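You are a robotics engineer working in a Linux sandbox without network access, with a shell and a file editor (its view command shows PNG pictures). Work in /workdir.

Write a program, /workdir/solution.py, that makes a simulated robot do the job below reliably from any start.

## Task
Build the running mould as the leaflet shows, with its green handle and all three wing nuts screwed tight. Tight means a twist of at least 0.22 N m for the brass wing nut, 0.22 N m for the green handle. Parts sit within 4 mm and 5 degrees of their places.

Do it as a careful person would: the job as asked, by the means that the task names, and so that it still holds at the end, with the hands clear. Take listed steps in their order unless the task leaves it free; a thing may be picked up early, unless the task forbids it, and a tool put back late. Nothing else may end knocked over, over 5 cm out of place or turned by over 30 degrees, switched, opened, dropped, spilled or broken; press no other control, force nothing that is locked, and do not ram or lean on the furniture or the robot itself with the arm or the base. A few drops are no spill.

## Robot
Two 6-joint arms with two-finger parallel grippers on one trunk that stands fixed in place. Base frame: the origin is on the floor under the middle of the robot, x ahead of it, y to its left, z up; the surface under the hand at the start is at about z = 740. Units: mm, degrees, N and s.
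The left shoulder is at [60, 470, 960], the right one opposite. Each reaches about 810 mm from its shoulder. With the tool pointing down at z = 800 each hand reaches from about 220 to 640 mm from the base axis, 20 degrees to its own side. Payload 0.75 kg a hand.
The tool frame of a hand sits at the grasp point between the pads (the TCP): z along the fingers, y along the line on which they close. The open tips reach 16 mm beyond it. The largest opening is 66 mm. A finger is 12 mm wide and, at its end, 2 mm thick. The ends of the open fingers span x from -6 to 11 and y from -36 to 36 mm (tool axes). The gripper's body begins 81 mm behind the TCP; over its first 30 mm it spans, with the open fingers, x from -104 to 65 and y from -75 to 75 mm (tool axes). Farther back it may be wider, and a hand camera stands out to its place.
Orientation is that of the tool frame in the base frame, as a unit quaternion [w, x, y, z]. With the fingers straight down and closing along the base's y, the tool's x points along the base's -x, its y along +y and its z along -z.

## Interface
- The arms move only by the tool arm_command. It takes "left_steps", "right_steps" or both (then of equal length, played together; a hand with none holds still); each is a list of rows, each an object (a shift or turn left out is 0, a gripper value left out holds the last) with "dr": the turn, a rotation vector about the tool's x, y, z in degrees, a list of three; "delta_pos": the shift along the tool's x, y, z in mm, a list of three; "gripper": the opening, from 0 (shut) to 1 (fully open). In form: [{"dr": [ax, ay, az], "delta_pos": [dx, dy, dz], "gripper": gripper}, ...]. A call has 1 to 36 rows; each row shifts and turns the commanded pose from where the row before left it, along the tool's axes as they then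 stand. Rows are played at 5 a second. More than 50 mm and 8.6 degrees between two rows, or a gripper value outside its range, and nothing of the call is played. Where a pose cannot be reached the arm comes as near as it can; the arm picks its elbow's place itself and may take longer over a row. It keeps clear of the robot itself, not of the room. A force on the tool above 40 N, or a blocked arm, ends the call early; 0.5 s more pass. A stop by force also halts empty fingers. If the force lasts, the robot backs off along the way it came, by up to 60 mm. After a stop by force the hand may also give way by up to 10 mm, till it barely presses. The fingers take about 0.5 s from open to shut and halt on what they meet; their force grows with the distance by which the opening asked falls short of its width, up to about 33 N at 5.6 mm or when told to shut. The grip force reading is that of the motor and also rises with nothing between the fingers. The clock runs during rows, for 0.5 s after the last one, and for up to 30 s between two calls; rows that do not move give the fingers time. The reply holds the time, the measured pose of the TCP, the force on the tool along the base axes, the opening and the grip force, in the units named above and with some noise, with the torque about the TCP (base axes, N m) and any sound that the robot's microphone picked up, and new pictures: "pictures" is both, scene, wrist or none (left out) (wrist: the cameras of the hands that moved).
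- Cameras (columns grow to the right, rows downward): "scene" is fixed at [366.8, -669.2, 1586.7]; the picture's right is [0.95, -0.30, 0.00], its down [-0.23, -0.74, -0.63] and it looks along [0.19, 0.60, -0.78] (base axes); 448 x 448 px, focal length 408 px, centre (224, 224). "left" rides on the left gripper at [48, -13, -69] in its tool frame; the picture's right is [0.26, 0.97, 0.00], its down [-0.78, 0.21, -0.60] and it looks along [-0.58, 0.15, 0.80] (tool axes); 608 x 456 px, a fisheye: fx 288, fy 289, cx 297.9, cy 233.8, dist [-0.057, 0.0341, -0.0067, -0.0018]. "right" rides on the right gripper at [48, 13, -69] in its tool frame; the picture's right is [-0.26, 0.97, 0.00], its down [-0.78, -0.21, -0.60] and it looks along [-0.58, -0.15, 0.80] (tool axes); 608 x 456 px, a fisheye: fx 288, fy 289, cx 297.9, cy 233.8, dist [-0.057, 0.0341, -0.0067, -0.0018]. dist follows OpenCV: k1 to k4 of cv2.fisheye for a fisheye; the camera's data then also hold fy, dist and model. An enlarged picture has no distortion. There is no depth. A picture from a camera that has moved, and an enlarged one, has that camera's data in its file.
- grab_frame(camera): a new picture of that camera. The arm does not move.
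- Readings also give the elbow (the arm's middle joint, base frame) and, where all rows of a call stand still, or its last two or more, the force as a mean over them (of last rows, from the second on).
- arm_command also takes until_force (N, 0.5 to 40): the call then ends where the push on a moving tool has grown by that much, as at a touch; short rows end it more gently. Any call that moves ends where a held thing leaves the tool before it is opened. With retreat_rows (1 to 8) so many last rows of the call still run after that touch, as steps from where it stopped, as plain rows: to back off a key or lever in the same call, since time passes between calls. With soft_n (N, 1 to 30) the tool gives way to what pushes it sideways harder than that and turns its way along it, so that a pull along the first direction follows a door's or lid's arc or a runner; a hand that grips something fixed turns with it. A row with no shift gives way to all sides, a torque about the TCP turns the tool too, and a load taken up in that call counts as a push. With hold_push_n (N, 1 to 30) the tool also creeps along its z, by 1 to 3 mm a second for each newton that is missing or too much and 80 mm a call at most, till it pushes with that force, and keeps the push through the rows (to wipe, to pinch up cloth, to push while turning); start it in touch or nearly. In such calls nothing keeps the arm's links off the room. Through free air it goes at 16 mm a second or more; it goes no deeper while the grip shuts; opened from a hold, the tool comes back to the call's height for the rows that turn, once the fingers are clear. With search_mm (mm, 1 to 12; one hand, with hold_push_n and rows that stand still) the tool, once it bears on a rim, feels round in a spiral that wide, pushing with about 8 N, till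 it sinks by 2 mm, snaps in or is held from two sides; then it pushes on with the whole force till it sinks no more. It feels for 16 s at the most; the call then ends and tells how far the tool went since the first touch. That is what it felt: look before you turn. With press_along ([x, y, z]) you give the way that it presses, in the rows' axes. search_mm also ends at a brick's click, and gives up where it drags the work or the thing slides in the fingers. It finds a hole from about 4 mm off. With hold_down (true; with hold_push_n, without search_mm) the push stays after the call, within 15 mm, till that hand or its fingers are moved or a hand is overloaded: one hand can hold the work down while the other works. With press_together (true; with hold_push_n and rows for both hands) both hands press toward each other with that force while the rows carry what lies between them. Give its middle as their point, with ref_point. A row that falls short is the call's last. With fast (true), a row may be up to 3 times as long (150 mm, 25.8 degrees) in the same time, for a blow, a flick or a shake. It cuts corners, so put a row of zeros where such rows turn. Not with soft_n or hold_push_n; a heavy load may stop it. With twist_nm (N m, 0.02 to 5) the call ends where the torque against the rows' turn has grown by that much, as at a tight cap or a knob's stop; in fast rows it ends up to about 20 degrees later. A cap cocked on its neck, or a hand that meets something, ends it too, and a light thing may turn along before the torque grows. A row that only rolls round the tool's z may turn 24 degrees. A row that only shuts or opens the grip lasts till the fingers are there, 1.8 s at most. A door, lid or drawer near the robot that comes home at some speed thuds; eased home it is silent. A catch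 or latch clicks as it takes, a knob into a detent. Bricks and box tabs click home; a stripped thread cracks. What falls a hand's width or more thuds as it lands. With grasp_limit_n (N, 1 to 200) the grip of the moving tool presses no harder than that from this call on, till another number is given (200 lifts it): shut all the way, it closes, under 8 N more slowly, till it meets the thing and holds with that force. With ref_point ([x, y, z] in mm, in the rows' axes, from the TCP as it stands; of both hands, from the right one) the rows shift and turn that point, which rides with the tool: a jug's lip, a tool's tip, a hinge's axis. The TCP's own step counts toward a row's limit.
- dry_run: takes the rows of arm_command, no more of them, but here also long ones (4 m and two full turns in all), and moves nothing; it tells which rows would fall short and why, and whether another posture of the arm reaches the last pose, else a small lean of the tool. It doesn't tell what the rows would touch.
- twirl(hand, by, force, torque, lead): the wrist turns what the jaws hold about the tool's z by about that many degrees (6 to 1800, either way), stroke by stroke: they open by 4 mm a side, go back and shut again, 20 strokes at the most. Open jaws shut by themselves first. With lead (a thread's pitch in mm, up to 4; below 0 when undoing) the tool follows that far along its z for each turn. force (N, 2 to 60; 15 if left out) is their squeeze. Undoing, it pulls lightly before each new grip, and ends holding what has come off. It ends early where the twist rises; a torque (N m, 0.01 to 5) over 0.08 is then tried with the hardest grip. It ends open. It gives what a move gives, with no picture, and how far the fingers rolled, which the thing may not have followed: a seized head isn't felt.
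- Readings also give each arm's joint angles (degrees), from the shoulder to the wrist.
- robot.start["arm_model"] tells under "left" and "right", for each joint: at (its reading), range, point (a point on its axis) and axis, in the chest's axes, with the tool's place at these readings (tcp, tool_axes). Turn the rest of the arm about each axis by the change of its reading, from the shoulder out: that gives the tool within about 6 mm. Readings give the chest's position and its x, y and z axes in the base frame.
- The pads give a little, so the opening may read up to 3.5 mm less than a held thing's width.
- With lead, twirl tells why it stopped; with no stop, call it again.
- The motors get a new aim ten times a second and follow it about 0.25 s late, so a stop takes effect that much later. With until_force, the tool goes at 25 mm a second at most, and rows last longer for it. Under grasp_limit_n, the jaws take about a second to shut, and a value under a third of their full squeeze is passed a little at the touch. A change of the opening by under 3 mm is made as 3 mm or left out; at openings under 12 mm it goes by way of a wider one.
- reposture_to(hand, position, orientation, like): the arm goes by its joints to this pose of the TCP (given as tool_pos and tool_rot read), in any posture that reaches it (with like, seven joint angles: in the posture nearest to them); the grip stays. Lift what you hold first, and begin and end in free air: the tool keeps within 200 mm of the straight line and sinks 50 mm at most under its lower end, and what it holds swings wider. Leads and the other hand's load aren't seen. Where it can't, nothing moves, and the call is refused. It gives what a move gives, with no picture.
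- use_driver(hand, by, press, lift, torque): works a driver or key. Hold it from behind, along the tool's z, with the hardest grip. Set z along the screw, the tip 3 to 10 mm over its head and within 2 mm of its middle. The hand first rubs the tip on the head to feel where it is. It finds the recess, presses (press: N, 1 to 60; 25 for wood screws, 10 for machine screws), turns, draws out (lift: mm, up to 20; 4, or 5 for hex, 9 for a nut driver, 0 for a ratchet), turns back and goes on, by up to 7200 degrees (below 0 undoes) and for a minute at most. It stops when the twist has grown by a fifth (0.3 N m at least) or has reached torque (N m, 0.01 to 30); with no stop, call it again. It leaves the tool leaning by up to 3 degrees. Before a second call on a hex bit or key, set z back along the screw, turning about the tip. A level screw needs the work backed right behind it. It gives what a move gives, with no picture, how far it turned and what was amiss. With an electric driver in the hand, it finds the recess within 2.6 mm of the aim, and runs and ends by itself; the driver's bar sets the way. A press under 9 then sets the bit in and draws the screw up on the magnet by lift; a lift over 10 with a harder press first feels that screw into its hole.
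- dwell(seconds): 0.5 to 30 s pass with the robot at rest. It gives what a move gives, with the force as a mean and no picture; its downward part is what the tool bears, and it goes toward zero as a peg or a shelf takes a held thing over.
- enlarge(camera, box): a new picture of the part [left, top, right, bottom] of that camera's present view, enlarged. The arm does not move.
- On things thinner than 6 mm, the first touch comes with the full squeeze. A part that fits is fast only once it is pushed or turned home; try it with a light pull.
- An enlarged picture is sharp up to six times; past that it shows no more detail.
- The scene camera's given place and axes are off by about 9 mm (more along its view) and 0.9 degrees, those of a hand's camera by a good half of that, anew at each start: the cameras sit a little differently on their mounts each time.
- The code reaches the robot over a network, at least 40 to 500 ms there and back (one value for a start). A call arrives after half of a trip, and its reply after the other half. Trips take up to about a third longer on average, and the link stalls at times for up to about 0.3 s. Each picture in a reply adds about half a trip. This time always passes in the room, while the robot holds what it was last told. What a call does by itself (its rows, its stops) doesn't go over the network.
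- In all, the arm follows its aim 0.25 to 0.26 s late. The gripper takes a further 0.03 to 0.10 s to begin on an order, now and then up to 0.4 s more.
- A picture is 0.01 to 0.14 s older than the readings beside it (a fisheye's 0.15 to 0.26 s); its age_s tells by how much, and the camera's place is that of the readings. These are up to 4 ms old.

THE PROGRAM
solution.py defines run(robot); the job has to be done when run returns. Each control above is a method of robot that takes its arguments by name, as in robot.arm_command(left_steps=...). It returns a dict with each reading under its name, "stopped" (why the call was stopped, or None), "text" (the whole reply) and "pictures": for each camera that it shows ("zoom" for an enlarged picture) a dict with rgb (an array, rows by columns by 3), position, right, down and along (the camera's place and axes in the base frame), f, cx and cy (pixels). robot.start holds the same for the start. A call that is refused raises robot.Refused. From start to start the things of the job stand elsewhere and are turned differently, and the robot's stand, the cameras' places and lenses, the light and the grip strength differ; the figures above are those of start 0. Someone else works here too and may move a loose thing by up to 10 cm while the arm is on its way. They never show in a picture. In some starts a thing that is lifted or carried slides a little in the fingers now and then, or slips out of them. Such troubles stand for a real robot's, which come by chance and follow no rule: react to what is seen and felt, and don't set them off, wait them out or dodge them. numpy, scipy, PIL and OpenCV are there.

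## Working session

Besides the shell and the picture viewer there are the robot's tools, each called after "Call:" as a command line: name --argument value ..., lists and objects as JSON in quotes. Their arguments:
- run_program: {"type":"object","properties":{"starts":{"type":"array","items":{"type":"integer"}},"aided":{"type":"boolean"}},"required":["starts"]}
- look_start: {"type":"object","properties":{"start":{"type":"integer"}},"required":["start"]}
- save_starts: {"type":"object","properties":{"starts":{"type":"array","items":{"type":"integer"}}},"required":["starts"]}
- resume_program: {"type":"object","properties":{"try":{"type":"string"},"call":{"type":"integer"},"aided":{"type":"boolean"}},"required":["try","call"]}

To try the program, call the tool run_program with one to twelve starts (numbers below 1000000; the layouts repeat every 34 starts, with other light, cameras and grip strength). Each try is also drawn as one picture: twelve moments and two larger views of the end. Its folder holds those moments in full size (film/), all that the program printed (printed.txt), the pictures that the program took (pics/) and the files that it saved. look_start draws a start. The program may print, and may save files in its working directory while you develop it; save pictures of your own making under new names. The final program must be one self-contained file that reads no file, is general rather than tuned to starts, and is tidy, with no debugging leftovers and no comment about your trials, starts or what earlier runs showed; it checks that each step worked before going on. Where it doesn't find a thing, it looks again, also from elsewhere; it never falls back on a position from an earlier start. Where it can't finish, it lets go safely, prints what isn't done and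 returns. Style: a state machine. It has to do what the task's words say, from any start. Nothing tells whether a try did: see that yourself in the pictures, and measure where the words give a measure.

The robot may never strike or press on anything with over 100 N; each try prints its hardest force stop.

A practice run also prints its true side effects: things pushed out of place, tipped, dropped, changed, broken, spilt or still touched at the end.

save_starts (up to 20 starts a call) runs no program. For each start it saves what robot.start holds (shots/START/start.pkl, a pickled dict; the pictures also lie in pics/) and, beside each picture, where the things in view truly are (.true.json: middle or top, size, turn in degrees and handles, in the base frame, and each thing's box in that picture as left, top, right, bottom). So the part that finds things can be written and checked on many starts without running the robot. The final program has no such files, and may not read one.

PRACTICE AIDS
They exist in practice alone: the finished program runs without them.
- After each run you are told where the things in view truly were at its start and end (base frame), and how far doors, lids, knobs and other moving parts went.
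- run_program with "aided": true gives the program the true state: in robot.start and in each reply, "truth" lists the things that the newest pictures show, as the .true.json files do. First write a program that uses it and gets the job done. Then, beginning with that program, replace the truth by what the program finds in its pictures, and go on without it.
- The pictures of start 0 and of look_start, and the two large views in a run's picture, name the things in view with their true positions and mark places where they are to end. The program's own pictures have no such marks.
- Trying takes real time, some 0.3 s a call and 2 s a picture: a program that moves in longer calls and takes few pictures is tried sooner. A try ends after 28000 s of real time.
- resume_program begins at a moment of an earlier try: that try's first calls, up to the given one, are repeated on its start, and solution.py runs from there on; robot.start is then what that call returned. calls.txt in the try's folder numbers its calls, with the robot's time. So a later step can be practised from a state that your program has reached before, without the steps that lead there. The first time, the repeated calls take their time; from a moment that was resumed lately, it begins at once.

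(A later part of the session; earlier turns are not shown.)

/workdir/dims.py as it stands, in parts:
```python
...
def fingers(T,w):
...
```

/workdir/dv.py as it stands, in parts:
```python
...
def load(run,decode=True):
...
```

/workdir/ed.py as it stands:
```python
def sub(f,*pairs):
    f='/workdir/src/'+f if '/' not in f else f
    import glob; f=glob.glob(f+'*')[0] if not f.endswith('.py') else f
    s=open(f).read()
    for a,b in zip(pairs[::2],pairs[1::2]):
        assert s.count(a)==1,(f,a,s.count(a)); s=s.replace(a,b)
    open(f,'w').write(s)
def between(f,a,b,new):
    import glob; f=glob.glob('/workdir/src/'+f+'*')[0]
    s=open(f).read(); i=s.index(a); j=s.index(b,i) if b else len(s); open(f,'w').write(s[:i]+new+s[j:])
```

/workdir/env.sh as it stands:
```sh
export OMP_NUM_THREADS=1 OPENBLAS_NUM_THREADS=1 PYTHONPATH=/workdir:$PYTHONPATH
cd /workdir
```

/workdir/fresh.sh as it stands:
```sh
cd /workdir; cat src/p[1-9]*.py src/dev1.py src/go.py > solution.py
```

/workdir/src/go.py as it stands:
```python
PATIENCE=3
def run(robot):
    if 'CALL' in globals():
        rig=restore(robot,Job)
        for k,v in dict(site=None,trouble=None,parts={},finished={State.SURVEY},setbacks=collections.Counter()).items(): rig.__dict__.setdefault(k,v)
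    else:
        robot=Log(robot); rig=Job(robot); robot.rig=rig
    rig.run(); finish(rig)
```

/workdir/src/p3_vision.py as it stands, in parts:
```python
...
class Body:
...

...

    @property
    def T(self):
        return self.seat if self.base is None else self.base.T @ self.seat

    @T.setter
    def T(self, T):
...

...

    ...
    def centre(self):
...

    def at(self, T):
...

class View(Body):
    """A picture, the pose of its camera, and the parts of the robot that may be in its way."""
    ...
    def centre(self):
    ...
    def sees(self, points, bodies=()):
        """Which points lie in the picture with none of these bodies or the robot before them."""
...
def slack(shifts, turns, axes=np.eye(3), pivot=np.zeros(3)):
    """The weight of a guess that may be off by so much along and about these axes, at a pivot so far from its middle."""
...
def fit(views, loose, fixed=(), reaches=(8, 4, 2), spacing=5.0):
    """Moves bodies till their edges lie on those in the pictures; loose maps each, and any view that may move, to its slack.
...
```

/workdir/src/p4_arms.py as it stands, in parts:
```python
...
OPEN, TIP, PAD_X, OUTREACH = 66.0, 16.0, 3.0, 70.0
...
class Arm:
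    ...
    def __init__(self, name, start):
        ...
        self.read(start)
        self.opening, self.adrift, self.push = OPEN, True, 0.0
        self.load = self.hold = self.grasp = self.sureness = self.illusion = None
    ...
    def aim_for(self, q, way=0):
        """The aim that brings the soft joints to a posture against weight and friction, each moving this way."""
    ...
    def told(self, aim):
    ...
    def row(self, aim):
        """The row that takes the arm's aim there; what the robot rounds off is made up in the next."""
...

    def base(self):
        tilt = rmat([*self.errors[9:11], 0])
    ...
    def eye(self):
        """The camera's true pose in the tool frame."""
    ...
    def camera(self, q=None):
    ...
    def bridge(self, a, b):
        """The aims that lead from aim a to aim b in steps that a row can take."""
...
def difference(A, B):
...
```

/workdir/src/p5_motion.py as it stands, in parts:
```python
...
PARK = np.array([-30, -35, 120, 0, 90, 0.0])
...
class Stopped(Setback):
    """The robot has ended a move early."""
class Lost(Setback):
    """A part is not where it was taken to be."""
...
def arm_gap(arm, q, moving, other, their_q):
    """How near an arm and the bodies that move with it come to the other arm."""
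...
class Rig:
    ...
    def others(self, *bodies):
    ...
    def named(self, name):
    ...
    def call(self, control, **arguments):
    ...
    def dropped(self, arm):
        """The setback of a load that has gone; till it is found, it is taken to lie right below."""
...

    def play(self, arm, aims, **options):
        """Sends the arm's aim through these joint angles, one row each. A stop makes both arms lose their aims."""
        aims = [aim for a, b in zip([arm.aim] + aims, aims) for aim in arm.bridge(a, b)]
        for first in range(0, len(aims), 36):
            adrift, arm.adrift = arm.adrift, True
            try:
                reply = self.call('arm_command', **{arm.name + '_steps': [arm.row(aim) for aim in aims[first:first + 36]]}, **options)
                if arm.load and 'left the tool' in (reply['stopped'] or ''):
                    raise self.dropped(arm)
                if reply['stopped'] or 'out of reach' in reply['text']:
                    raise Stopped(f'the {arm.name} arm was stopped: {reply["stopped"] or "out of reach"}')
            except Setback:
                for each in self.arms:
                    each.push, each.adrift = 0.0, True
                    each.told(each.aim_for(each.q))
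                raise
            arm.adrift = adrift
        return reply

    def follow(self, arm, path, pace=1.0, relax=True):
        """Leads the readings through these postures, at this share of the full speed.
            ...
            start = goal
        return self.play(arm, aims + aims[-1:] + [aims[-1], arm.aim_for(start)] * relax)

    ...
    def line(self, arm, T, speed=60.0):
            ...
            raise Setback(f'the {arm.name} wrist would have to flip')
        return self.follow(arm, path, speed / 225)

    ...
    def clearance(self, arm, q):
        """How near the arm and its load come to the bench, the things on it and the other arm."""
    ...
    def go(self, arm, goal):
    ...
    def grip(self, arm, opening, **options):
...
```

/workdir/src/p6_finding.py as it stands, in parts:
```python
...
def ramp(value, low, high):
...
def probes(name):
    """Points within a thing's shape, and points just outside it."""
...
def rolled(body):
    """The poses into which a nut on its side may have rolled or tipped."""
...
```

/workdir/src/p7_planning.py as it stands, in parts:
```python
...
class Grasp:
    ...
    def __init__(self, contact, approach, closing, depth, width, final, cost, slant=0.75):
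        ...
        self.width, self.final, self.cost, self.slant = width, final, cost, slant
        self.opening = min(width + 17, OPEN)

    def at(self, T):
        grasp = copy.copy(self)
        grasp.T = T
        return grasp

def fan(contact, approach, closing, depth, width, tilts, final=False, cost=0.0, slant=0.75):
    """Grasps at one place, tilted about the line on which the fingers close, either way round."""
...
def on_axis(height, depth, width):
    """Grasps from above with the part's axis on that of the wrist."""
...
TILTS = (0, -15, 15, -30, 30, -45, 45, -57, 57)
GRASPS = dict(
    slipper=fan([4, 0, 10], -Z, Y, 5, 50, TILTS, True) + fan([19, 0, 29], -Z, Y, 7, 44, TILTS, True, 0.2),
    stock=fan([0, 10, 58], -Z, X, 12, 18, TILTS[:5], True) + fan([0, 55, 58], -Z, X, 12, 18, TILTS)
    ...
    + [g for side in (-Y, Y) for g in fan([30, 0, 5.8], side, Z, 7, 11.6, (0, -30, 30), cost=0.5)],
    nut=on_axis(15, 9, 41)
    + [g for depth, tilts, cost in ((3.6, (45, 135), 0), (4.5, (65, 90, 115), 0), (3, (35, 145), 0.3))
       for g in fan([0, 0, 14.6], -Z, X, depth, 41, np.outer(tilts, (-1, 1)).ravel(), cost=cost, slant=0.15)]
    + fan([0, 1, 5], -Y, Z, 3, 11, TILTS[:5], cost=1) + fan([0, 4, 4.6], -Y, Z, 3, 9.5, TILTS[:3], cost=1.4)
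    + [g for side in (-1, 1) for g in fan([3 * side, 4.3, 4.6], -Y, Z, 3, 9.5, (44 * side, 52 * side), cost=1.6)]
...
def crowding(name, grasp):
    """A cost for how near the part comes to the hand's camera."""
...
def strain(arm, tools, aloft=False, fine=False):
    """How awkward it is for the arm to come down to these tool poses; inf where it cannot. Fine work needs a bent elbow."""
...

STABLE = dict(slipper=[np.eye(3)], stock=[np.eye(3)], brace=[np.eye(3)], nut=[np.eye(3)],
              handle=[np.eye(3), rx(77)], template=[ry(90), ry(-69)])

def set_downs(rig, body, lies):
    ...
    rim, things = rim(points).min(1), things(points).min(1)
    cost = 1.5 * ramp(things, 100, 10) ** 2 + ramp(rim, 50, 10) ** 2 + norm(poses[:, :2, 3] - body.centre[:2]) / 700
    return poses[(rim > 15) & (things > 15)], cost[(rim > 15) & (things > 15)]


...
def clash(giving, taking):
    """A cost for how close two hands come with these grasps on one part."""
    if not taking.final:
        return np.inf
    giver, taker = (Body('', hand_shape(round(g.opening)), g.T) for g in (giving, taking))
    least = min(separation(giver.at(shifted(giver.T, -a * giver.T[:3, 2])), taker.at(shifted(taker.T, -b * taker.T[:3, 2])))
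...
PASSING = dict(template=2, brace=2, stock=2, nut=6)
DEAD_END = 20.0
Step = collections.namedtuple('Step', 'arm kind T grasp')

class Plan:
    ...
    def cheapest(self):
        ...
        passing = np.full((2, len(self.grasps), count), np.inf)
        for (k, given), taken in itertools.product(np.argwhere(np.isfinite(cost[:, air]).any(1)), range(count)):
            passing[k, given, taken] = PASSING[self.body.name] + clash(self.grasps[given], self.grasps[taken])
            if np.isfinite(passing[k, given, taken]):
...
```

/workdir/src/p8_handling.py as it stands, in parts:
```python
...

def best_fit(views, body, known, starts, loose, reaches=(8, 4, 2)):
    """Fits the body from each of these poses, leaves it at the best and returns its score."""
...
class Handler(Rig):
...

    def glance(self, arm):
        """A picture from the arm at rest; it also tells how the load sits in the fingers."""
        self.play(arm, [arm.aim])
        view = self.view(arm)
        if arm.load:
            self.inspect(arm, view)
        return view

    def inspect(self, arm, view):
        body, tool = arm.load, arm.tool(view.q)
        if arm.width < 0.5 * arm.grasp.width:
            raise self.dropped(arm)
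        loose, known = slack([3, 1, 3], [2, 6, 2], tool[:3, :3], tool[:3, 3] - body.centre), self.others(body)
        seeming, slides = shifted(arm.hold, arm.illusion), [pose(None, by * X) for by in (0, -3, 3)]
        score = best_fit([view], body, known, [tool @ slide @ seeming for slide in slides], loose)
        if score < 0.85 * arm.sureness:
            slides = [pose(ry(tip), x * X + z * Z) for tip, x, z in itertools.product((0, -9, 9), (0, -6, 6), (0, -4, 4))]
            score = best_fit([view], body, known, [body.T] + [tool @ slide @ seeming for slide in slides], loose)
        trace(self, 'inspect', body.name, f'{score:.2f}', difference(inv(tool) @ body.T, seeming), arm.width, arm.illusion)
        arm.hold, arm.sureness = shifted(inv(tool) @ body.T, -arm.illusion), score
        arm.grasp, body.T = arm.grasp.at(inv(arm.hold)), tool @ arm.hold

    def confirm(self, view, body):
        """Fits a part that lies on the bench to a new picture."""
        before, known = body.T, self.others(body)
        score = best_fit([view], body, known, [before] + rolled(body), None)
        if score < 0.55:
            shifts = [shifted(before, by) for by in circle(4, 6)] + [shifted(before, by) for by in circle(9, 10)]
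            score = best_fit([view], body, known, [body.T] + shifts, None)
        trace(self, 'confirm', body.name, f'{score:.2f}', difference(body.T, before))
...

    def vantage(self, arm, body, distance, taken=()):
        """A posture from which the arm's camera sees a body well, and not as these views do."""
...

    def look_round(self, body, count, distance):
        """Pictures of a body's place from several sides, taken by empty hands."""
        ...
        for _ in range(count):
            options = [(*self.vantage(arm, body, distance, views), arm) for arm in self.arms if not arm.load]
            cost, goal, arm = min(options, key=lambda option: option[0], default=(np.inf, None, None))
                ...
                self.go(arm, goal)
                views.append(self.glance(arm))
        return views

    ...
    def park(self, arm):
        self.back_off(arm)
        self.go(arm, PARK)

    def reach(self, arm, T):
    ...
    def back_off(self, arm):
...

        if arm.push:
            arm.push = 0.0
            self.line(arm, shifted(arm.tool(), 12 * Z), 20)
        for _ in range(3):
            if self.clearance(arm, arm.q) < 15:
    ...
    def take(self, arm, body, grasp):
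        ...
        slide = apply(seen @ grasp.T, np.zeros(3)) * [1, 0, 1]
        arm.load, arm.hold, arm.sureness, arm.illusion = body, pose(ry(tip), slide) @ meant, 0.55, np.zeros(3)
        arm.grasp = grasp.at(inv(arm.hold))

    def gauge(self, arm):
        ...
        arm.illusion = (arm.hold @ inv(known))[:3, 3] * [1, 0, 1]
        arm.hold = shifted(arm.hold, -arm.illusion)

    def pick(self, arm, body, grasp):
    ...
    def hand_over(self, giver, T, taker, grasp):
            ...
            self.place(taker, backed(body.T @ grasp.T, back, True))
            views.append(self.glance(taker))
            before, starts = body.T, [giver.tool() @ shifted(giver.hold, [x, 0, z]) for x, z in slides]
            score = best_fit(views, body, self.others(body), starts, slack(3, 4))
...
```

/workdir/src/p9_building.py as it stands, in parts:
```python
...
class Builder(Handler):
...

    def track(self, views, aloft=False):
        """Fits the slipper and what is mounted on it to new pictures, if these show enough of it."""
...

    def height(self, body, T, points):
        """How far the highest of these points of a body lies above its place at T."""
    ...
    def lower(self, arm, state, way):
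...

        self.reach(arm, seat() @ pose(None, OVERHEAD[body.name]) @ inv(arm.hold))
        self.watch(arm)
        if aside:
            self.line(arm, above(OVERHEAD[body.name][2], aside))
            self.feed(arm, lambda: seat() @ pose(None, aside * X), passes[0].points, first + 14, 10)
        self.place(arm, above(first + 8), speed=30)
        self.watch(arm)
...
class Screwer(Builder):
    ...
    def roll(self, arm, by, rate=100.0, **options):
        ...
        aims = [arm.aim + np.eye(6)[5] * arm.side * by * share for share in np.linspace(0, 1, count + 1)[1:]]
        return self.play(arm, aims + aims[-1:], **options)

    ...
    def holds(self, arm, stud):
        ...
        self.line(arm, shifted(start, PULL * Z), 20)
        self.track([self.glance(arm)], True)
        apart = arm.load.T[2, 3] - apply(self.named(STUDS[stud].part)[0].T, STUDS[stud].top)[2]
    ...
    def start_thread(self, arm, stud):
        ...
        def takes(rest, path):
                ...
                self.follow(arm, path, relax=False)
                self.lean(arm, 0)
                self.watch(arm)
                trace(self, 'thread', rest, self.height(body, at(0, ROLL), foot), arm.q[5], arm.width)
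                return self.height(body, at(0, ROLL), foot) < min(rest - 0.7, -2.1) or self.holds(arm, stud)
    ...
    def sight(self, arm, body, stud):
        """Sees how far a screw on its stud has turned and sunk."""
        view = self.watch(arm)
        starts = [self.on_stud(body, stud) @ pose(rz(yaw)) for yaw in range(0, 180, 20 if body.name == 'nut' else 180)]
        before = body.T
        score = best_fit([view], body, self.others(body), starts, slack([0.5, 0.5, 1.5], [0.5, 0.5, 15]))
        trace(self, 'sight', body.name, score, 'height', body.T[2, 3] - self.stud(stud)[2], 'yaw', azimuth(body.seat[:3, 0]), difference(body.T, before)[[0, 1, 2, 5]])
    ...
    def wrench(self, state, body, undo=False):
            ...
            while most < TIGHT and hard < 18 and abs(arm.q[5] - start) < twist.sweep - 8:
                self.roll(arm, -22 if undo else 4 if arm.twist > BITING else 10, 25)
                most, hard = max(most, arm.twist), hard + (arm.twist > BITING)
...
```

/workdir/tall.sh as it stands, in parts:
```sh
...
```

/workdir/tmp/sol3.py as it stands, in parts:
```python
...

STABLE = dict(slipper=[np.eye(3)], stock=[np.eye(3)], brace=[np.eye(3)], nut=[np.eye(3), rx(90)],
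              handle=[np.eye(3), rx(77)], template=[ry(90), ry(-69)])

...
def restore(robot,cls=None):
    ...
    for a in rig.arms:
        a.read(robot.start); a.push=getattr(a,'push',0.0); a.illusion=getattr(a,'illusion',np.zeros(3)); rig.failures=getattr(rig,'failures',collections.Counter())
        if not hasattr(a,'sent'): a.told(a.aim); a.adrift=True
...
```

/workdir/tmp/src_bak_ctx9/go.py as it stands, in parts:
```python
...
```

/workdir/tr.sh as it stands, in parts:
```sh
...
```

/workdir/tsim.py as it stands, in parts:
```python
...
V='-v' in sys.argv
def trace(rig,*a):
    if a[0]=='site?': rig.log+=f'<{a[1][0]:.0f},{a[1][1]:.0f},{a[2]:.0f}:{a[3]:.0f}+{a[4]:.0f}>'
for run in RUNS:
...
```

```bash
. /workdir/env.sh; cd /workdir; cat > e4.py <<'EOF'
from ed import *
between('p5','    def play(self','    def follow(self','''    def play(self, arm, aims, **options):
        """Sends the arm's aim through these joint angles, one row each. A stop makes both arms lose their aims."""
        aims = [aim for a, b in zip([arm.aim] + aims, aims) for aim in arm.bridge(a, b)]
        for first in range(0, len(aims), 36):
            why = 'refused'
            try:
                reply = self.call('arm_command', **{arm.name + '_steps': [arm.row(aim) for aim in aims[first:first + 36]]}, **options)
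                why = reply['stopped'] or 'out of reach' * ('out of reach' in reply['text'])
            finally:
                for each in self.arms if why else []:
                    each.push, each.adrift = 0.0, True
                    each.told(each.aim_for(each.q))
            if 'left the tool' in why:
                if arm.load:
                    raise self.dropped(arm)
                return
            if why:
                raise Stopped(f'the {arm.name} arm was stopped: {why}')

''')
sub('p5','''        return self.play(arm, aims + aims[-1:] + [aims[-1], arm.aim_for(start)] * relax)''','''        self.play(arm, aims + aims[-1:] + [aims[-1], arm.aim_for(start)] * relax)''',
'        return self.follow(arm, path, speed / 225)','        self.follow(arm, path, speed / 225)')
sub('p4',"self.opening, self.adrift, self.push = OPEN, True, 0.0","self.opening, self.adrift, self.observed, self.push = OPEN, True, False, 0.0")
between('p8','    def glance(self, arm):','    def confirm(self','''    def glance(self, arm):
        """Pictures from the arm at rest, and from the other if that observes its load; they tell how the load sits in the fingers."""
        self.play(arm, [arm.aim])
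        views = [self.view(each) for each in (arm, self.other(arm))[:2 if arm.load and arm.observed else 1]]
        if arm.load:
            self.inspect(arm, views)
        return views

    def inspect(self, arm, views):
        body, tool = arm.load, arm.tool()
        if arm.width < 0.5 * arm.grasp.width:
            raise self.dropped(arm)
        loose, known = grip_slack(arm), self.others(body)
        seeming, slides = shifted(arm.hold, arm.illusion), [pose(None, by * X) for by in (0, -3, 3)]
        score = best_fit(views, body, known, [tool @ slide @ seeming for slide in slides], loose)
        if score < 0.85 * arm.sureness:
            slides = [pose(ry(tip), x * X + z * Z) for tip, x, z in itertools.product((0, -9, 9), (0, -6, 6), (0, -4, 4))]
            score = best_fit(views, body, known, [body.T] + [tool @ slide @ seeming for slide in slides], loose)
        trace(self, 'inspect', body.name, f'{score:.2f}', difference(inv(tool) @ body.T, seeming), arm.width, arm.illusion)
        arm.sureness = score
        arm.carry(body, shifted(inv(tool) @ body.T, -arm.illusion))

''')
sub('p4','''    def base(self):''','''    def carry(self, body, hold):
        """Takes a body to sit in the fingers at this pose in the tool frame."""
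        self.load, self.hold, self.grasp, body.T = body, hold, self.grasp.at(inv(hold)), self.tool() @ hold

    def base(self):''')
sub('p8','''def best_fit(views''','''def grip_slack(arm):
    return slack([3, 1, 3], [2, 6, 2], arm.tool()[:3, :3], arm.tool()[:3, 3] - arm.load.centre)


def best_fit(views''',
'def confirm(self, view, body):','def confirm(self, views, body):','"""Fits a part that lies on the bench to a new picture."""','"""Fits a part that lies on the bench to new pictures."""',
'score = best_fit([view], body, known, [before] + rolled(body), None)','score = best_fit(views, body, known, [before] + rolled(body), None)',
'score = best_fit([view], body, known, [body.T] + shifts, None)','score = best_fit(views, body, known, [body.T] + shifts, None)',
'                views.append(self.glance(arm))\n','                views += self.glance(arm)\n',
'            views.append(self.glance(taker))\n','            views += self.glance(taker)\n',
'''        arm.load, arm.hold, arm.sureness, arm.illusion = body, pose(ry(tip), slide) @ meant, 0.55, np.zeros(3)
        arm.grasp = grasp.at(inv(arm.hold))
''','''        arm.grasp, arm.sureness, arm.illusion, arm.observed = grasp, 0.55, np.zeros(3), False
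        arm.carry(body, pose(ry(tip), slide) @ meant)
''',
'''        arm.hold = shifted(arm.hold, -arm.illusion)
''','''        arm.carry(arm.load, shifted(arm.hold, -arm.illusion))
''',
'''        self.back_off(arm)
        self.go(arm, PARK)
''','''        self.other(arm).observed = False
        self.back_off(arm)
        self.go(arm, PARK)
''')
between('p8','    def vantage(self','    def look_round(self','''    def vantage(self, arm, body, distances, heights=(45, 60, 80), taken=(), shunned=()):
        """A posture from which the arm's camera sees a body well, not as these views do, and clear of these postures of the other arm."""
        cameras, other = [], self.other(arm)
        for distance, bearing, height, roll in itertools.product(distances, range(0, 360, 30), heights, range(0, 360, 30)):
            back = rz(bearing) @ ry(-height) @ X
            if all(angle_between(back, view.centre - body.centre) > 30 for view in taken):
                cameras.append(frame(-back, rz(roll) @ X, body.centre + distance * back) @ pose(rx(-12)))
        cameras = np.array(cameras)
        tools = cameras @ inv(arm.eye())
        postures = arm.postures(tools)
        cost = strain(arm, tools) + np.nan_to_num(np.abs(postures - arm.q) @ [1, 1, 1, 0.5, 0.5, 0.3]) / 150
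        cost += norm(cameras[:, :3, 3] - body.centre) / 50
        points, found = apply(body.T, probes(body.name)[0][:40]), []
        for index in np.argsort(cost)[:np.isfinite(cost).sum()]:
            q, hand = postures[index], arm.hand(tools[index])
            if len(found) < 30 and self.clearance(arm, q) > 25 and all(arm_gap(arm, q, [hand], other, theirs) > 30 for theirs in shunned):
                view = View(arm.picture, cameras[index], [arm.hand(hand.T, whole=False), other.hand()])
                found.append((cost[index] + 4 * (1 - view.sees(points, self.others(body, other.load)).mean()), q))
        return min(found, key=lambda f: f[0], default=(np.inf, None))

''')
sub('p8','self.vantage(arm, body, distance, views)','self.vantage(arm, body, [distance], taken=views)')
between('p9_','    def track(self','    def height(self','''    def track(self, views, aloft=False, extra=None):
        """Fits the slipper and what is mounted on it to new pictures, if these show enough of it; extra things are fitted along."""
        slipper, before, extra = self.slipper, levelled(self.slipper.T, BENCH), extra or {}
        riders = {body: body.seat for body in self.bodies if body.base is slipper}
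        loose = {body: slack([0.4, 0.4, 0.2], [0.2, 0.2, 1], pivot=body.T[:3, 3] - body.centre) for body in riders}
        loose[slipper] = slack([4, 4, 4], [2, 2, 3]) if aloft else slack([4, 4, 0.3], [0.2, 0.2, 3])
        origins = {thing: thing.seat for thing in extra}

        def reset(T, seats):
            slipper.T = T
            for thing, seat in seats.items():
                thing.seat = seat

        def attempt(T):
            reset(T, riders | origins)
            scores = fit(views, loose | extra, self.others(*loose, *extra))
            scores = np.array([scores[body] for body in loose])
            return scores.prod(1).sum() / (scores[:, 1].sum() + 5), scores[:, 1].sum()

        score, count = attempt(before)
        if count < 40:
            trace(self, 'track: too little', count)
            return reset(before, riders)
        if score < 0.55:
            pivot = views[0].arm.tool(views[0].q)[:3, 3]
            starts = [shifted(turned(before, rz(yaw), pivot), by) for yaw in (0, -4, 4) for by in [0, *circle(5, 5)]]
            starts += [turned(before, rz(yaw), pivot) for yaw in range(-8, -41, -5)]
            score, count = attempt(max(starts, key=attempt))
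        if score < SEEN:
            reset(before, riders | origins)
            raise Lost(slipper, 'is not where it was')
        swinging = [body for body in self.named('stock') + self.named('template') if body in riders]
        if swinging and max(view.sees(apply(swinging[-1].T, RIDGE), self.bodies).mean() for view in views) > 0.4:
            riders.update({body: seats(CENTRE_STUD, 0, [np.clip(azimuth(swinging[-1].seat[:3, 0]), -2, 2)])[0] for body in swinging})
        trace(self, 'track', score, int(count), difference(slipper.T, before)[[0, 1, 2, 5]], *[f'stock yaw {azimuth(s[:3, 0]):.2f}' for b, s in riders.items() if b.name == 'stock'], *[difference(t.T, s) for t, s in origins.items()])
        reset(slipper.T, riders)

    def watch(self, arm, quiet=False):
        """Looks where the load and the mould are. An observing camera is aligned with the arm's own by what both of them see."""
        self.quiet = quiet
        views = self.glance(arm)
        if len(views) == 1:
            self.track(views)
        else:
            self.track(views, extra={arm.load: grip_slack(arm), views[1]: slack(0.7, 0.15)})
            arm.carry(arm.load, inv(arm.tool()) @ arm.load.T)
        self.quiet = False
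        return views

    def observe(self, arm, seat):
        """Has the other hand watch from the side, as the load hides the mould from its own hand's camera."""
        way = arm.postures(np.array([shifted(seat, rise * Z) @ inv(arm.hold) for rise in (0, 40)]))
        other, target = self.other(arm), arm.load.at(shifted(seat, 20 * Z))
        cost, goal = self.vantage(other, target, (190, 240, 300), (22, 35, 48), shunned=way[np.isfinite(way).all(1)])
        if np.isfinite(cost):
            self.go(other, goal)
            self.play(other, [other.aim] * 2)
            arm.observed = True
        trace(self, 'observer', cost, apply(inv(target.T), other.camera()[:3, 3]) - target.shape.centre)

''')
sub('p9_','''OVERHEAD[body.name]) @ inv(arm.hold))
        self.watch(arm)
''','''OVERHEAD[body.name]) @ inv(arm.hold))
        self.watch(arm)
        if state is not State.STOCK:
            self.observe(arm, seat())
            self.watch(arm)
''','self.track([self.glance(arm)], True)','self.track(self.glance(arm), True)',
'        view = self.watch(arm)\n','        views = self.watch(arm)\n','score = best_fit([view], body, self.others(body), starts, slack([0.5','score = best_fit(views, body, self.others(body), starts, slack([0.5',
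'        return self.play(arm, aims + aims[-1:], **options)','        self.play(arm, aims + aims[-1:], **options)',
'''        self.lean(arm, 0)
        self.grip(arm, WIDE)
''','''        if arm.push:
            self.lean(arm, 0)
        self.grip(arm, WIDE)
''','''                self.roll(arm, -22 if undo''','''                if not self.other(arm).push:
                    self.lean(self.other(arm), HOLD)
                self.roll(arm, -22 if undo''')
sub('dev1',"a.push=getattr(a,'push',0.0);","a.push=getattr(a,'push',0.0); a.observed=getattr(a,'observed',False);")
EOF
python e4.py; grep -n "arm.observed\|self.glance" src/p[89]*.py | cut -c1-140; bash tr.sh 043_start1 1725 1990 'twist|track|inspect' | cut -c1-200 | head -50; cat tmp/s_a
```

```text
src/p8_handling.py:39:        views = [self.view(each) for each in (arm, self.other(arm))[:2 if arm.load and arm.observed else 1]]
src/p8_handling.py:98:                views += self.glance(arm)
src/p8_handling.py:183:        arm.grasp, arm.sureness, arm.illusion, arm.observed = grasp, 0.55, np.zeros(3), False
src/p8_handling.py:189:        self.glance(arm)
src/p8_handling.py:198:            self.confirm(self.glance(arm), body)
src/p8_handling.py:210:        self.glance(arm)
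src/p8_handling.py:220:        self.glance(arm)
src/p8_handling.py:225:        self.confirm(self.glance(arm), body)
src/p8_handling.py:243:        self.glance(giver)
src/p8_handling.py:248:            views += self.glance(taker)
src/p8_handling.py:258:        self.glance(taker)
src/p8_handling.py:268:        self.confirm(self.glance(arm), body)
src/p9_building.py:94:        views = self.glance(arm)
src/p9_building.py:111:            arm.observed = True
src/p9_building.py:213:        self.track(self.glance(arm), True)
[1732] stroke 21.53 64.01 0.77 22.30
[1733] Stopped screw_on:2525>wrench:2366>release:2281>lean:1840>play:896 : the left arm was stopped: stopped in row 6 (left hand): the held thing left the tool; the comma
[1733] == RECOVER
[1808] == LOW_NUT
[1813] sight nut 0.69 height -7.20 yaw 37.43 [0.09 -0.06 0.25 39.48]
[1817] sight nut 0.68 height -7.49 yaw 37.23 [0.24 0.3 -0.13 -0.2 ]
[1821] stroke 95.19 2.49 -0.36 38.90
[1836] pressing [0.94 2.15 7.98] 41.81
[1838] sight nut 0.75 height -7.31 yaw 37.52 [0.18 -0.06 -0.04 2.78]
[1841] sight nut 0.76 height -7.46 yaw 37.65 [0.18 -0.16 -0.03 0.12]
[1856] stroke -7.59 70.69 0.80 22.80
[1860] sight nut 0.23 height -8.35 yaw 26.78 [0.53 -0.03 -0.64 59.82]
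[1860] Lost screw_on:2525>wrench:2369>sight:2230 : the nut is not on its stud
[1860] == RECOVER
[1943] in place? 0.63 [-0.13 -0.1 1.18]
[1943] doubt nut 0.52 0.53 [0.08 0.01 -0.34 -0.11 -0.69 -0.1 ]
[1943] == LOW_NUT
[1948] sight nut 0.70 height -7.11 yaw -147.15 [0.36 0.23 -0.74 -1.04]
[1951] sight nut 0.69 height -7.44 yaw -146.81 [0.24 0.15 -0.06 0.34]
[1955] stroke 60.98 1.88 -0.33 38.40
[1970] pressing [0.88 5.16 10.37] 27.43
[1972] sight nut 0.77 height -7.22 yaw -146.68 [-0.11 0.25 -0.04 2.01]
[1975] sight nut 0.73 height -7.46 yaw -146.54 [0.06 0.2 0.07 0.14]
[1984] stroke 144.31 46.47 0.79 22.60
[1988] sight nut 0.74 height -7.39 yaw -150.67 [0.24 0.27 -0.08 42.34]
[1990] == HIGH_NUT
[1990] nut rS(302,-310|t43) rD(260,-80|t45) lD(260,-80|t0) lG(196,92|t0)
```

```bash
. /workdir/env.sh; cd /workdir; python - <<'EOF'
from ed import *
sub('dev1',"""def trace(rig,*a):
""","""T0=time.time()
def trace(rig,*a):
    if a[0]=='==': a=a+(f'cpu {time.process_time():.0f} wall {time.time()-T0:.0f}',)
""")
EOF
sleep 420; cat tmp/s1 tmp/s2 | sort -n | cut -c1-420
```

```text
0 ['inf', '0.0', '0.0', '0.0'] 1 [0.4, 0.4, 0.0, 0.0, 0.4, 0.4, 0.4, 0.4, inf, 0.0, 0.2, 0.4]
0 ['inf', '0.1', '0.0', '0.0'] 11 [0.0, 0.4, 0.4, 0.4, 0.4, 0.0, 0.0, 0.4, 0.4, 0.4, 0.1, 0.0]
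0 ['inf', '0.2', '0.0', '0.0'] 3 [0.4, 0.4, 0.0, 0.0, 0.4, 0.4, 0.4, 0.4, inf, 0.0, 0.2, 0.4]
State.HIGH_NUT [ 733.63 -275.75  747.21] 0.005841261928342422 [504.26 150.71 835.6 ]
State.HIGH_NUT [ 785.6  -381.6   746.97] 0.030408128845727918 [484.26 150.71 835.6 ]
State.STOCK_NUT [530.28 -52.61 747.92] -0.04787362816563079 [461.24 110.   835.6 ]
1 ['0.8', 'inf', '0.0', '0.0'] 11 [inf, inf, inf, inf, inf, inf, inf, inf, inf, inf, inf, inf]
1 ['2.1', 'inf', '0.0', '0.0'] 3 [inf, inf, inf, inf, inf, inf, inf, inf, inf, inf, inf, inf]
1 ['2.9', 'inf', '0.0', '0.0'] 1 [inf, inf, inf, inf, inf, inf, inf, inf, inf, inf, inf, inf]
4 70s [400.  80.] 40  st~5 sl6 | st2l te10HHl ha10ddddl[1.2] br3r br7Hl nu5ddr[0.2] !!! there is no free way to move the nut
5 95s [420. -40.] 90  br~5 sl4 nu~14H nu~5 | st5l te6Hr ha5ddr[0.9] br2r br2r nu5ddr[0.1] nu2l[0.2] nu2r[0.5]
7 122s [360. -60.] -110  sl3 PUSH-te(inf>0.0,50) PRESS-br(inf>0.0,120) nu~14H | st3l te5Hr ha5ddr[0.7] br3r br2r nu2l[0.1] nu5ddr[0.1] nu15Hddr[1.2]
10 73s [420.  80.] 40  st~5 br~5 sl6 | st2l te2l ha7ddl[1.2] br2r br2l nu5ddr[0.3] !!! there is no free way to move the nut
11 37s [340.  40.] -60  sl4 nu~13H | st2l te5Hr ha6ddl[1.0] br2l br3r nu2l[0.1] nu5ddr[0.1] PUSH-nu(2.8>0.8,50) nuinf !!! there is no free way to move the nut
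13 134s [300.  60.] -80  sl3 PUSH-te(inf>0.0,50) | st2l te8ddHr ha7ddr[1.0] br8Hl br2r nu11Hl[0.1] nu5ddr[0.1] nu10ddddl[0.1]
14 152s [320.   0.] 140  ha~8 PRESS-br(inf>0.1,50) br~5 sl3 PUSH-te(inf>0.1,50) | st2l te5Hr ha2r[0.9] br2r br2r nu16Hddr[0.1] nu6ddl[0.1] nu5ddr[0.1]
15 107s [300.  80.] -80  br~5 sl4 PUSH-te(inf>0.1,50) nu~13H | st2l te6Hr ha6ddl[0.8] br2l br3r nu2l[0.1] nu5ddr[0.1] PUSH-nu(0.8>0.6,50) nu12Hl[0.1]
16 79s [340.  80.] -80  ha~6 sl4 PUSH-te(inf>0.1,50) | st2l te6Hr ha2l[0.7] br8Hl br3r nu11Hl[0.1] nu13Hl[0.1] PUSH-nu(2.0>0.6,120) nu11Hl[1.0]
20 47s [300.  60.] -80  sl4 PRESS-te(inf>0.0,50) nu~14H | st2l te5Hr ha9ddr[0.9] br9Hl br2r nu2l[0.1] nu5ddr[0.1] nu11Hl[0.1]
```

```bash
. /workdir/env.sh; cd /workdir; python - <<'EOF'
from ed import *
sub('p7','''    if not taking.final:
        return np.inf
    giver, taker''','''    giver, taker''','''        for (k, given), taken in itertools.product(np.argwhere(np.isfinite(cost[:, air]).any(1)), range(count)):
''','''        takers = [index for index in range(count) if self.grasps[index].taking]
        for (k, given), taken in itertools.product(np.argwhere(np.isfinite(cost[:, air]).any(1)), takers):
''','''        self.opening = min(width + 17, OPEN)
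''','''        self.opening = min(width + 17, OPEN)

    @property
    def taking(self):
        return self.final
''')
sub('p7','''
    @property
    def taking(self):
        return self.final
''','','''        takers = [index for index in range(count) if self.grasps[index].taking]
''','''        takers = [index for index, grasp in enumerate(GRASPS[self.body.name]) if grasp in TAKERS[self.body.name]]
''','''DEAD_END = 20.0
''','''TAKERS = {name: WING_TIPS if name == 'nut' else [grasp for grasp in grasps if grasp.final] for name, grasps in GRASPS.items()}
DEAD_END = 20.0
''','''    nut=on_axis(15, 9, 41)
    + [g for depth, tilts, cost in ((3.6, (45, 135), 0), (4.5, (65, 90, 115), 0), (3, (35, 145), 0.3))
       for g in fan([0, 0, 14.6], -Z, X, depth, 41, np.outer(tilts, (-1, 1)).ravel(), cost=cost, slant=0.15)]
''','''    nut=on_axis(15, 9, 41) + WING_TIPS
''','''GRASPS = dict(
''','''WING_TIPS = [g for depth, tilts, cost in ((3.6, (45, 135), 0), (4.5, (65, 90, 115), 0), (3, (35, 145), 0.3))
             for g in fan([0, 0, 14.6], -Z, X, depth, 41, np.outer(tilts, (-1, 1)).ravel(), cost=cost, slant=0.15)]
GRASPS = dict(
''')
EOF
cat > t_c.py <<'EOF'
from lib import *
G=GRASPS['nut']
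for i,g in enumerate(G):
    if g.width<20: print(i,g.T[:3,2].round(1),g.T[:3,1].round(1),round(crowding('nut',g),1),[(int(angle_between(t.T[:3,2],-Z)*np.sign(t.T[1,2])),round(float(clash(g,t)),1)) for t in WING_TIPS if clash(g,t)<9])
EOF
timeout 200 python t_c.py | cut -c1-200; cat tmp/s1 tmp/s2 | sort -n | tail -2 | cut -c1-300
```

```text
30 [ 0. -1.  0.] [0. 0. 1.] 0.0 [(45, 0.4), (45, 0.4), (135, 0.5), (135, 0.5), (65, 0.6), (65, 0.5), (90, 0.5), (90, 0.5), (115, 0.4), (115, 0.4), (34, 0.4), (34, 0.4), (145, 0.5), (145, 0.5)]
31 [ 0. -1.  0.] [ 0.  0. -1.] 0.0 [(45, 0.4), (45, 0.4), (135, 0.5), (135, 0.5), (65, 0.6), (65, 0.5), (90, 0.5), (90, 0.5), (115, 0.4), (115, 0.4), (34, 0.4), (34, 0.4), (145, 0.5), (145, 0.5)]
32 [-0.3 -1.   0. ] [0. 0. 1.] 0.0 [(45, 0.9), (45, 0.9), (135, 0.7), (135, 0.7), (65, 1.0), (65, 0.9), (90, 0.9), (90, 0.8), (115, 0.7), (115, 0.7), (34, 0.8), (34, 0.8), (145, 0.9), (145, 0.9)]
33 [-0.3 -1.   0. ] [ 0.  0. -1.] 0.0 [(45, 1.0), (45, 1.0), (135, 0.9), (135, 0.9), (65, 1.1), (65, 1.1), (90, 1.0), (90, 1.0), (115, 0.8), (115, 0.8), (34, 0.9), (34, 0.9), (145, 1.0), (145, 1.0)]
34 [ 0.3 -1.   0. ] [0. 0. 1.] 0.0 [(45, 1.0), (45, 1.0), (135, 0.9), (135, 0.9), (65, 1.1), (65, 1.1), (90, 1.0), (90, 1.0), (115, 0.8), (115, 0.8), (34, 0.9), (34, 0.9), (145, 1.0), (145, 1.0)]
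35 [ 0.3 -1.   0. ] [ 0.  0. -1.] 0.0 [(45, 0.9), (45, 0.9), (135, 0.7), (135, 0.7), (65, 1.0), (65, 0.9), (90, 0.9), (90, 0.8), (115, 0.7), (115, 0.7), (34, 0.8), (34, 0.8), (145, 0.9), (145, 0.9)]
36 [-0.5 -0.9  0. ] [0. 0. 1.] 0.0 [(45, 1.5), (45, 1.5), (135, 1.3), (135, 1.3), (65, 1.6), (65, 1.6), (90, 1.6), (90, 1.6), (115, 1.3), (115, 1.3), (34, 1.5), (34, 1.5), (145, 1.3), (145, 1.3)]
37 [-0.5 -0.9  0. ] [ 0.  0. -1.] 0.0 [(45, 1.5), (45, 1.6), (135, 1.5), (135, 1.5), (65, 1.6), (65, 1.6), (90, 1.7), (90, 1.7), (115, 1.6), (115, 1.6), (34, 1.5), (34, 1.5), (145, 1.5), (145, 1.5)]
38 [ 0.5 -0.9  0. ] [0. 0. 1.] 0.0 [(45, 1.5), (45, 1.6), (135, 1.5), (135, 1.5), (65, 1.6), (65, 1.6), (90, 1.7), (90, 1.7), (115, 1.6), (115, 1.6), (34, 1.5), (34, 1.5), (145, 1.5), (145, 1.5)]
39 [ 0.5 -0.9  0. ] [ 0.  0. -1.] 0.0 [(45, 1.5), (45, 1.5), (135, 1.3), (135, 1.3), (65, 1.6), (65, 1.6), (90, 1.6), (90, 1.6), (115, 1.3), (115, 1.3), (34, 1.5), (34, 1.5), (145, 1.3), (145, 1.3)]
40 [ 0. -1.  0.] [0. 0. 1.] 0.0 [(45, 0.4), (45, 0.4), (135, 0.4), (135, 0.4), (65, 0.5), (65, 0.5), (90, 0.4), (90, 0.4), (115, 0.4), (115, 0.4), (34, 0.3), (34, 0.3), (145, 0.5), (145, 0.5)]
41 [ 0. -1.  0.] [ 0.  0. -1.] 0.0 [(45, 0.4), (45, 0.4), (135, 0.4), (135, 0.4), (65, 0.5), (65, 0.5), (90, 0.4), (90, 0.4), (115, 0.4), (115, 0.4), (34, 0.3), (34, 0.3), (145, 0.5), (145, 0.5)]
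42 [-0.3 -1.   0. ] [0. 0. 1.] 0.0 [(45, 0.6), (45, 0.6), (135, 0.7), (135, 0.7), (65, 0.9), (65, 0.8), (90, 0.7), (90, 0.7), (115, 0.8), (115, 0.8), (34, 0.5), (34, 0.5), (145, 0.7), (145, 0.7)]
43 [-0.3 -1.   0. ] [ 0.  0. -1.] 0.0 [(45, 0.8), (45, 0.8), (135, 0.8), (135, 0.8), (65, 1.1), (65, 1.1), (90, 0.8), (90, 0.8), (115, 0.8), (115, 0.8), (34, 0.7), (34, 0.7), (145, 1.0), (145, 1.0)]
44 [ 0.3 -1.   0. ] [0. 0. 1.] 0.0 [(45, 0.8), (45, 0.8), (135, 0.8), (135, 0.8), (65, 1.1), (65, 1.1), (90, 0.8), (90, 0.8), (115, 0.8), (115, 0.8), (34, 0.7), (34, 0.7), (145, 1.0), (145, 1.0)]
45 [ 0.3 -1.   0. ] [ 0.  0. -1.] 0.0 [(45, 0.6), (45, 0.6), (135, 0.7), (135, 0.7), (65, 0.9), (65, 0.8), (90, 0.7), (90, 0.7), (115, 0.8), (115, 0.8), (34, 0.5), (34, 0.5), (145, 0.7), (145, 0.7)]
46 [-0.7 -0.7  0. ] [0. 0. 1.] 0.0 [(45, 1.6), (45, 1.7), (135, 1.6), (135, 1.6), (65, 2.0), (65, 1.9), (90, 1.5), (90, 1.5), (115, 1.6), (115, 1.6), (34, 1.6), (34, 1.6), (145, 1.6), (145, 1.6)]
47 [-0.7 -0.7  0. ] [ 0.  0. -1.] 0.0 [(135, 1.8), (135, 1.8), (90, 2.0), (90, 2.0), (115, 1.7), (115, 1.7), (145, 1.9), (145, 1.9)]
48 [-0.8 -0.6  0. ] [0. 0. 1.] 0.0 [(145, 1.9), (145, 1.9)]
49 [-0.8 -0.6  0. ] [ 0.  0. -1.] 0.0 []
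50 [ 0.7 -0.7  0. ] [0. 0. 1.] 0.0 [(135, 1.8), (135, 1.8), (90, 2.0), (90, 2.0), (115, 1.7), (115, 1.7), (145, 1.9), (145, 1.9)]
51 [ 0.7 -0.7  0. ] [ 0.  0. -1.] 0.0 [(45, 1.6), (45, 1.7), (135, 1.6), (135, 1.6), (65, 2.0), (65, 1.9), (90, 1.5), (90, 1.5), (115, 1.6), (115, 1.6), (34, 1.6), (34, 1.6), (145, 1.6), (145, 1.6)]
52 [ 0.8 -0.6  0. ] [0. 0. 1.] 0.0 []
53 [ 0.8 -0.6  0. ] [ 0.  0. -1.] 0.0 [(145, 1.9), (145, 1.9)]
54 [ 0.4 -0.8 -0.4] [-0.7  0.  -0.7] 0.0 []
55 [ 0.4 -0.8 -0.4] [0.7 0.  0.7] 0.0 []
56 [ 0.5 -0.7 -0.5] [-0.7  0.  -0.7] 0.0 []
57 [ 0.5 -0.7 -0.5] [0.7 0.  0.7] 0.0 []
58 [-0.4 -0.8 -0.4] [ 0.7  0.  -0.7] 0.0 []
59 [-0.4 -0.8 -0.4] [-0.7  0.   0.7] 0.0 []
60 [-0.5 -0.7 -0.5] [ 0.7  0.  -0.7] 0.0 []
61 [-0.5 -0.7 -0.5] [-0.7  0.   0.7] 0.0 []
28 128s [320. -60.] -110  br~5 sl3 | st3l PUSH-te(inf>0.0,160) te5Hr ha6ddr[1.0] br2r br2r nu8ddddl[0.1] nu14Hddr[0.1] nu5ddr[0.7]
29 59s [340. -80.] -100  nu~13H nu~31H sl5 | st5l te5Hr ha8ddr[0.9] br2r br2r nu2l[0.1] nu6ddr[0.1] PUSH-nu(1.9>1.2,50) nuinf !!! there is no free way to move the nut
```

```bash
. /workdir/env.sh; cd /workdir; python - <<'EOF'
from ed import *
sub('p7',"nut=[np.eye(3)],\n","nut=[np.eye(3), rx(90)],\n",
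'''    cost = 1.5 * ramp(things, 100, 10) ** 2 + ramp(rim, 50, 10) ** 2 + norm(poses[:, :2, 3] - body.centre[:2]) / 700
''','''    cost = 1.5 * ramp(things, 100, 10) ** 2 + ramp(rim, 50, 10) ** 2 + norm(poses[:, :2, 3] - body.centre[:2]) / 700
    cost = cost + ROLLING * (body.name == 'nut') * (poses[:, 2, 2] < 0.5)
''','''STABLE = dict(''','''ROLLING = 7.5
STABLE = dict(''','DEAD_END = 20.0','DEAD_END = 24.0')
EOF
timeout 570 bash tall.sh "n in (4,10,11,15,16,29)" | cut -c1-300
```

```text
4 66s [400.  80.] 40  st~5 sl6 | st2l te10HHl ha10ddddl[1.2] br3r br7Hl nu5ddr[0.2] nu23ddddl[0.0] nu9ddl[0.2]
10 58s [420.  80.] 40  st~5 br~5 sl6 | st2l te2l ha7ddl[1.2] br2r br2l nu5ddr[0.3] nu18Hddl[0.2] nu10ddl[0.2]
11 60s [340.  40.] -60  sl4 nu~14H nu~18H | st2l te5Hr ha6ddl[1.0] br2l br3r nu2l[0.1] nu5ddr[0.1] nu2l[0.2]
15 103s [300.  80.] -80  br~5 sl4 PUSH-te(inf>0.1,50) nu~14H | st2l te6Hr ha6ddl[0.8] br2l br3r nu2l[0.1] nu5ddr[0.1] nu19ddddl[0.1]
16 76s [340.  80.] -80  ha~6 sl4 PUSH-te(inf>0.1,50) | st2l te6Hr ha2l[0.7] br8Hl br3r nu14Hddl[0.1] nu14Hddr[0.1] nu17Hddl[0.4]
29 53s [340. -80.] -100  nu~14H nu~16 sl5 nu~16H | st5l te5Hr ha8ddr[0.9] br2r br2r nu2l[0.1] nu2r[0.1] nu5ddr[0.4]
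```

```bash
. /workdir/env.sh; cd /workdir
bash tr.sh 043_start13 180 262 'track|inspect|feed' | cut -c1-160; cat > src/go1.py <<'EOF'
_finish=Job.finish
def _stop(self,state):
    nxt=_finish(self,state)
    return State.DONE if state.name==UNTIL else nxt
Job.finish=_stop
UNTIL='TEMPLATE'
EOF
```

```text
[207] == TEMPLATE
[207] template lS(546,421|t20) lA(429,-23|t74) rA(429,-23|t17) rG(308,62|t30)
[211] confirm template 0.80 [1.63 0.58 -2.53 0.82 -0.71 -0.07]
[217] confirm template 0.72 [0.38 -0.14 0.63 -0.12 0.19 0.05]
[225] template lA(429,-23|t74) rA(429,-23|t17) rG(308,62|t30)
[235] taker sees 0.88 [-0.06 -1.56 1.03 0.91 -1.18 -0.34]
[239] taker sees 0.71 [0.05 -0.6 -0.74 0.77 -0. -0.24]
[245] template rG(308,62|t30)
```

```bash
. /workdir/env.sh; cd /workdir; python mk.py src/go.py,src/go1.py 043_start13 245
```

```text
5760 bytes of state
```

Call:
resume_program --try "043_start13" --call 245 --aided true

```text
start 13: the program ran to its end; ended at 606 s after 90 calls; force stops 0; side effects: none; picture: runs/044_start13/film.png
truly, at the start (base frame, mm): mould slipper middle [434.0, -39.0, 791.0], turned 177.0 degrees; mould stock middle [534.0, 129.0, 791.0], turned -126.0 degrees; zinc template middle [626.0, 369.0, 744.0], turned -99.0 degrees; red brace middle [609.0, -95.0, 746.0], turned -93.0 degrees; red brace middle [515.0, -384.0, 746.0], turned 110.0 degrees; green handle middle [389.0, -276.0, 757.0], turned 180.0 degrees; brass wing nut middle [466.0, -225.0, 748.0], turned -99.0 degrees; brass wing nut middle [419.0, -116.0, 748.0], turned 147.0 degrees; brass wing nut middle [413.0, -498.0, 748.0], turned -149.0 degrees
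truly, at the end (base frame, mm): mould slipper middle [301.0, 62.0, 791.0], turned -80.0 degrees; mould stock middle [366.0, 73.0, 791.0], turned -80.0 degrees; zinc template middle [377.0, 75.0, 777.0], turned -80.0 degrees; red brace middle [609.0, -95.0, 746.0], turned -93.0 degrees; red brace middle [515.0, -384.0, 746.0], turned 110.0 degrees; green handle middle [389.0, -276.0, 757.0], turned 180.0 degrees; brass wing nut middle [466.0, -225.0, 748.0], turned -99.0 degrees; brass wing nut middle [419.0, -116.0, 748.0], turned 147.0 degrees; brass wing nut middle [413.0, -498.0, 748.0], turned -149.0 degrees; template rest middle [552.0, 290.0, 781.0], turned -87.0 degrees; leaflet middle [762.0, -159.0, 873.0], turned -93.0 degrees
```

```bash
. /workdir/env.sh; cd /workdir; cut -c1-190 runs/044_start13/trace.txt | head -60
```

```text
[245] == TEMPLATE cpu 1 wall 316
[245] template rG(308,62|t30)
[250] inspect template 0.86 [ 0.42  0.43 -0.74 -0.27 -0.65 -0.18] 22.90 [0. 0. 0.]
[250] track 0.73 115 [-0.45 -0.08  0.   -0.37] stock yaw -0.28
[252] observer 6.94 [-98.06  79.08 143.69]
[255] inspect template 0.78 [-0.16 -1.53  0.02  1.   -0.02  0.65] 22.90 [0. 0. 0.]
[255] track 0.83 576 [-0.11 -1.16  0.09  0.31] stock yaw 0.03 [-0.12  0.12 -0.08  0.1   0.05 -0.  ] [ 0.04 -0.52 -0.23  0.03 -0.07  0.07]
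[260] feed [ 0.7 -0.3 75.3] tip 0.3
[264] feed [ 1.3 -0.2 65.2] tip 0.2
[268] feed [ 1.9 -1.1 53.9] tip 0.5
[272] feed [-0.3 -0.1 45.7] tip 0.3
[278] inspect template 0.79 [ 0.05  1.34 -0.21 -0.93 -0.2  -0.55] 22.80 [0. 0. 0.]
[278] track 0.82 446 [ 0.24 -0.67 -0.04  0.13] stock yaw -0.01 [ 0.3  -0.18  0.12 -0.14 -0.27 -0.01] [-0.17 -0.64 -0.17 -0.05  0.    0.07]
[282] feed [ 0.6 -2.1 32.6] tip 0.2
[286] feed [ 1.2 -1.7 32.1] tip 2.7
[290] feed [ 1.2 -0.8 28.2] tip 3.3
[294] feed [ 2.1  0.1 20.7] [ 1.9  0.  21.4] tip 0.2
[298] feed [ 2.   1.  16.6] [ 1.6  0.9 17.2] tip 0.6
[302] feed [ 1.8  0.6 15.1] [ 1.5  0.5 15.7] tip 0.4
[306] feed [ 1.5  0.5 13.6] [ 1.9  0.4 13.7] tip 0.6
[310] feed [ 2.1  1.  14.6] [ 1.8  0.9 15.1] tip 0.7
[314] feed [ 1.8 -0.3  8.4] [ 1.5 -0.4  8.9] tip 0.5
[318] feed [1.  0.  4.7] [0.7 0.  4.8] [0.6 0.  4.9] tip 0.1
[322] feed [ 1.3 -0.3  0.1] [ 1.  -0.3  0.1] [ 0.9 -0.3  0.1] tip 0.2
[326] feed [0.7 0.2 0. ] [0.3 0.2 0.1] [0.3 0.2 0.1] tip 0.3
[330] feed [ 0.2  0.8 -0.1] [0.2 0.8 0.1] [0.2 0.8 0.1] tip 0.3
[334] track 0.84 482 [-0.07  0.36  0.04  0.24] stock yaw 0.21
```

```bash
. /workdir/env.sh; cd /workdir; bash fresh.sh
```

```text
(no output)
```

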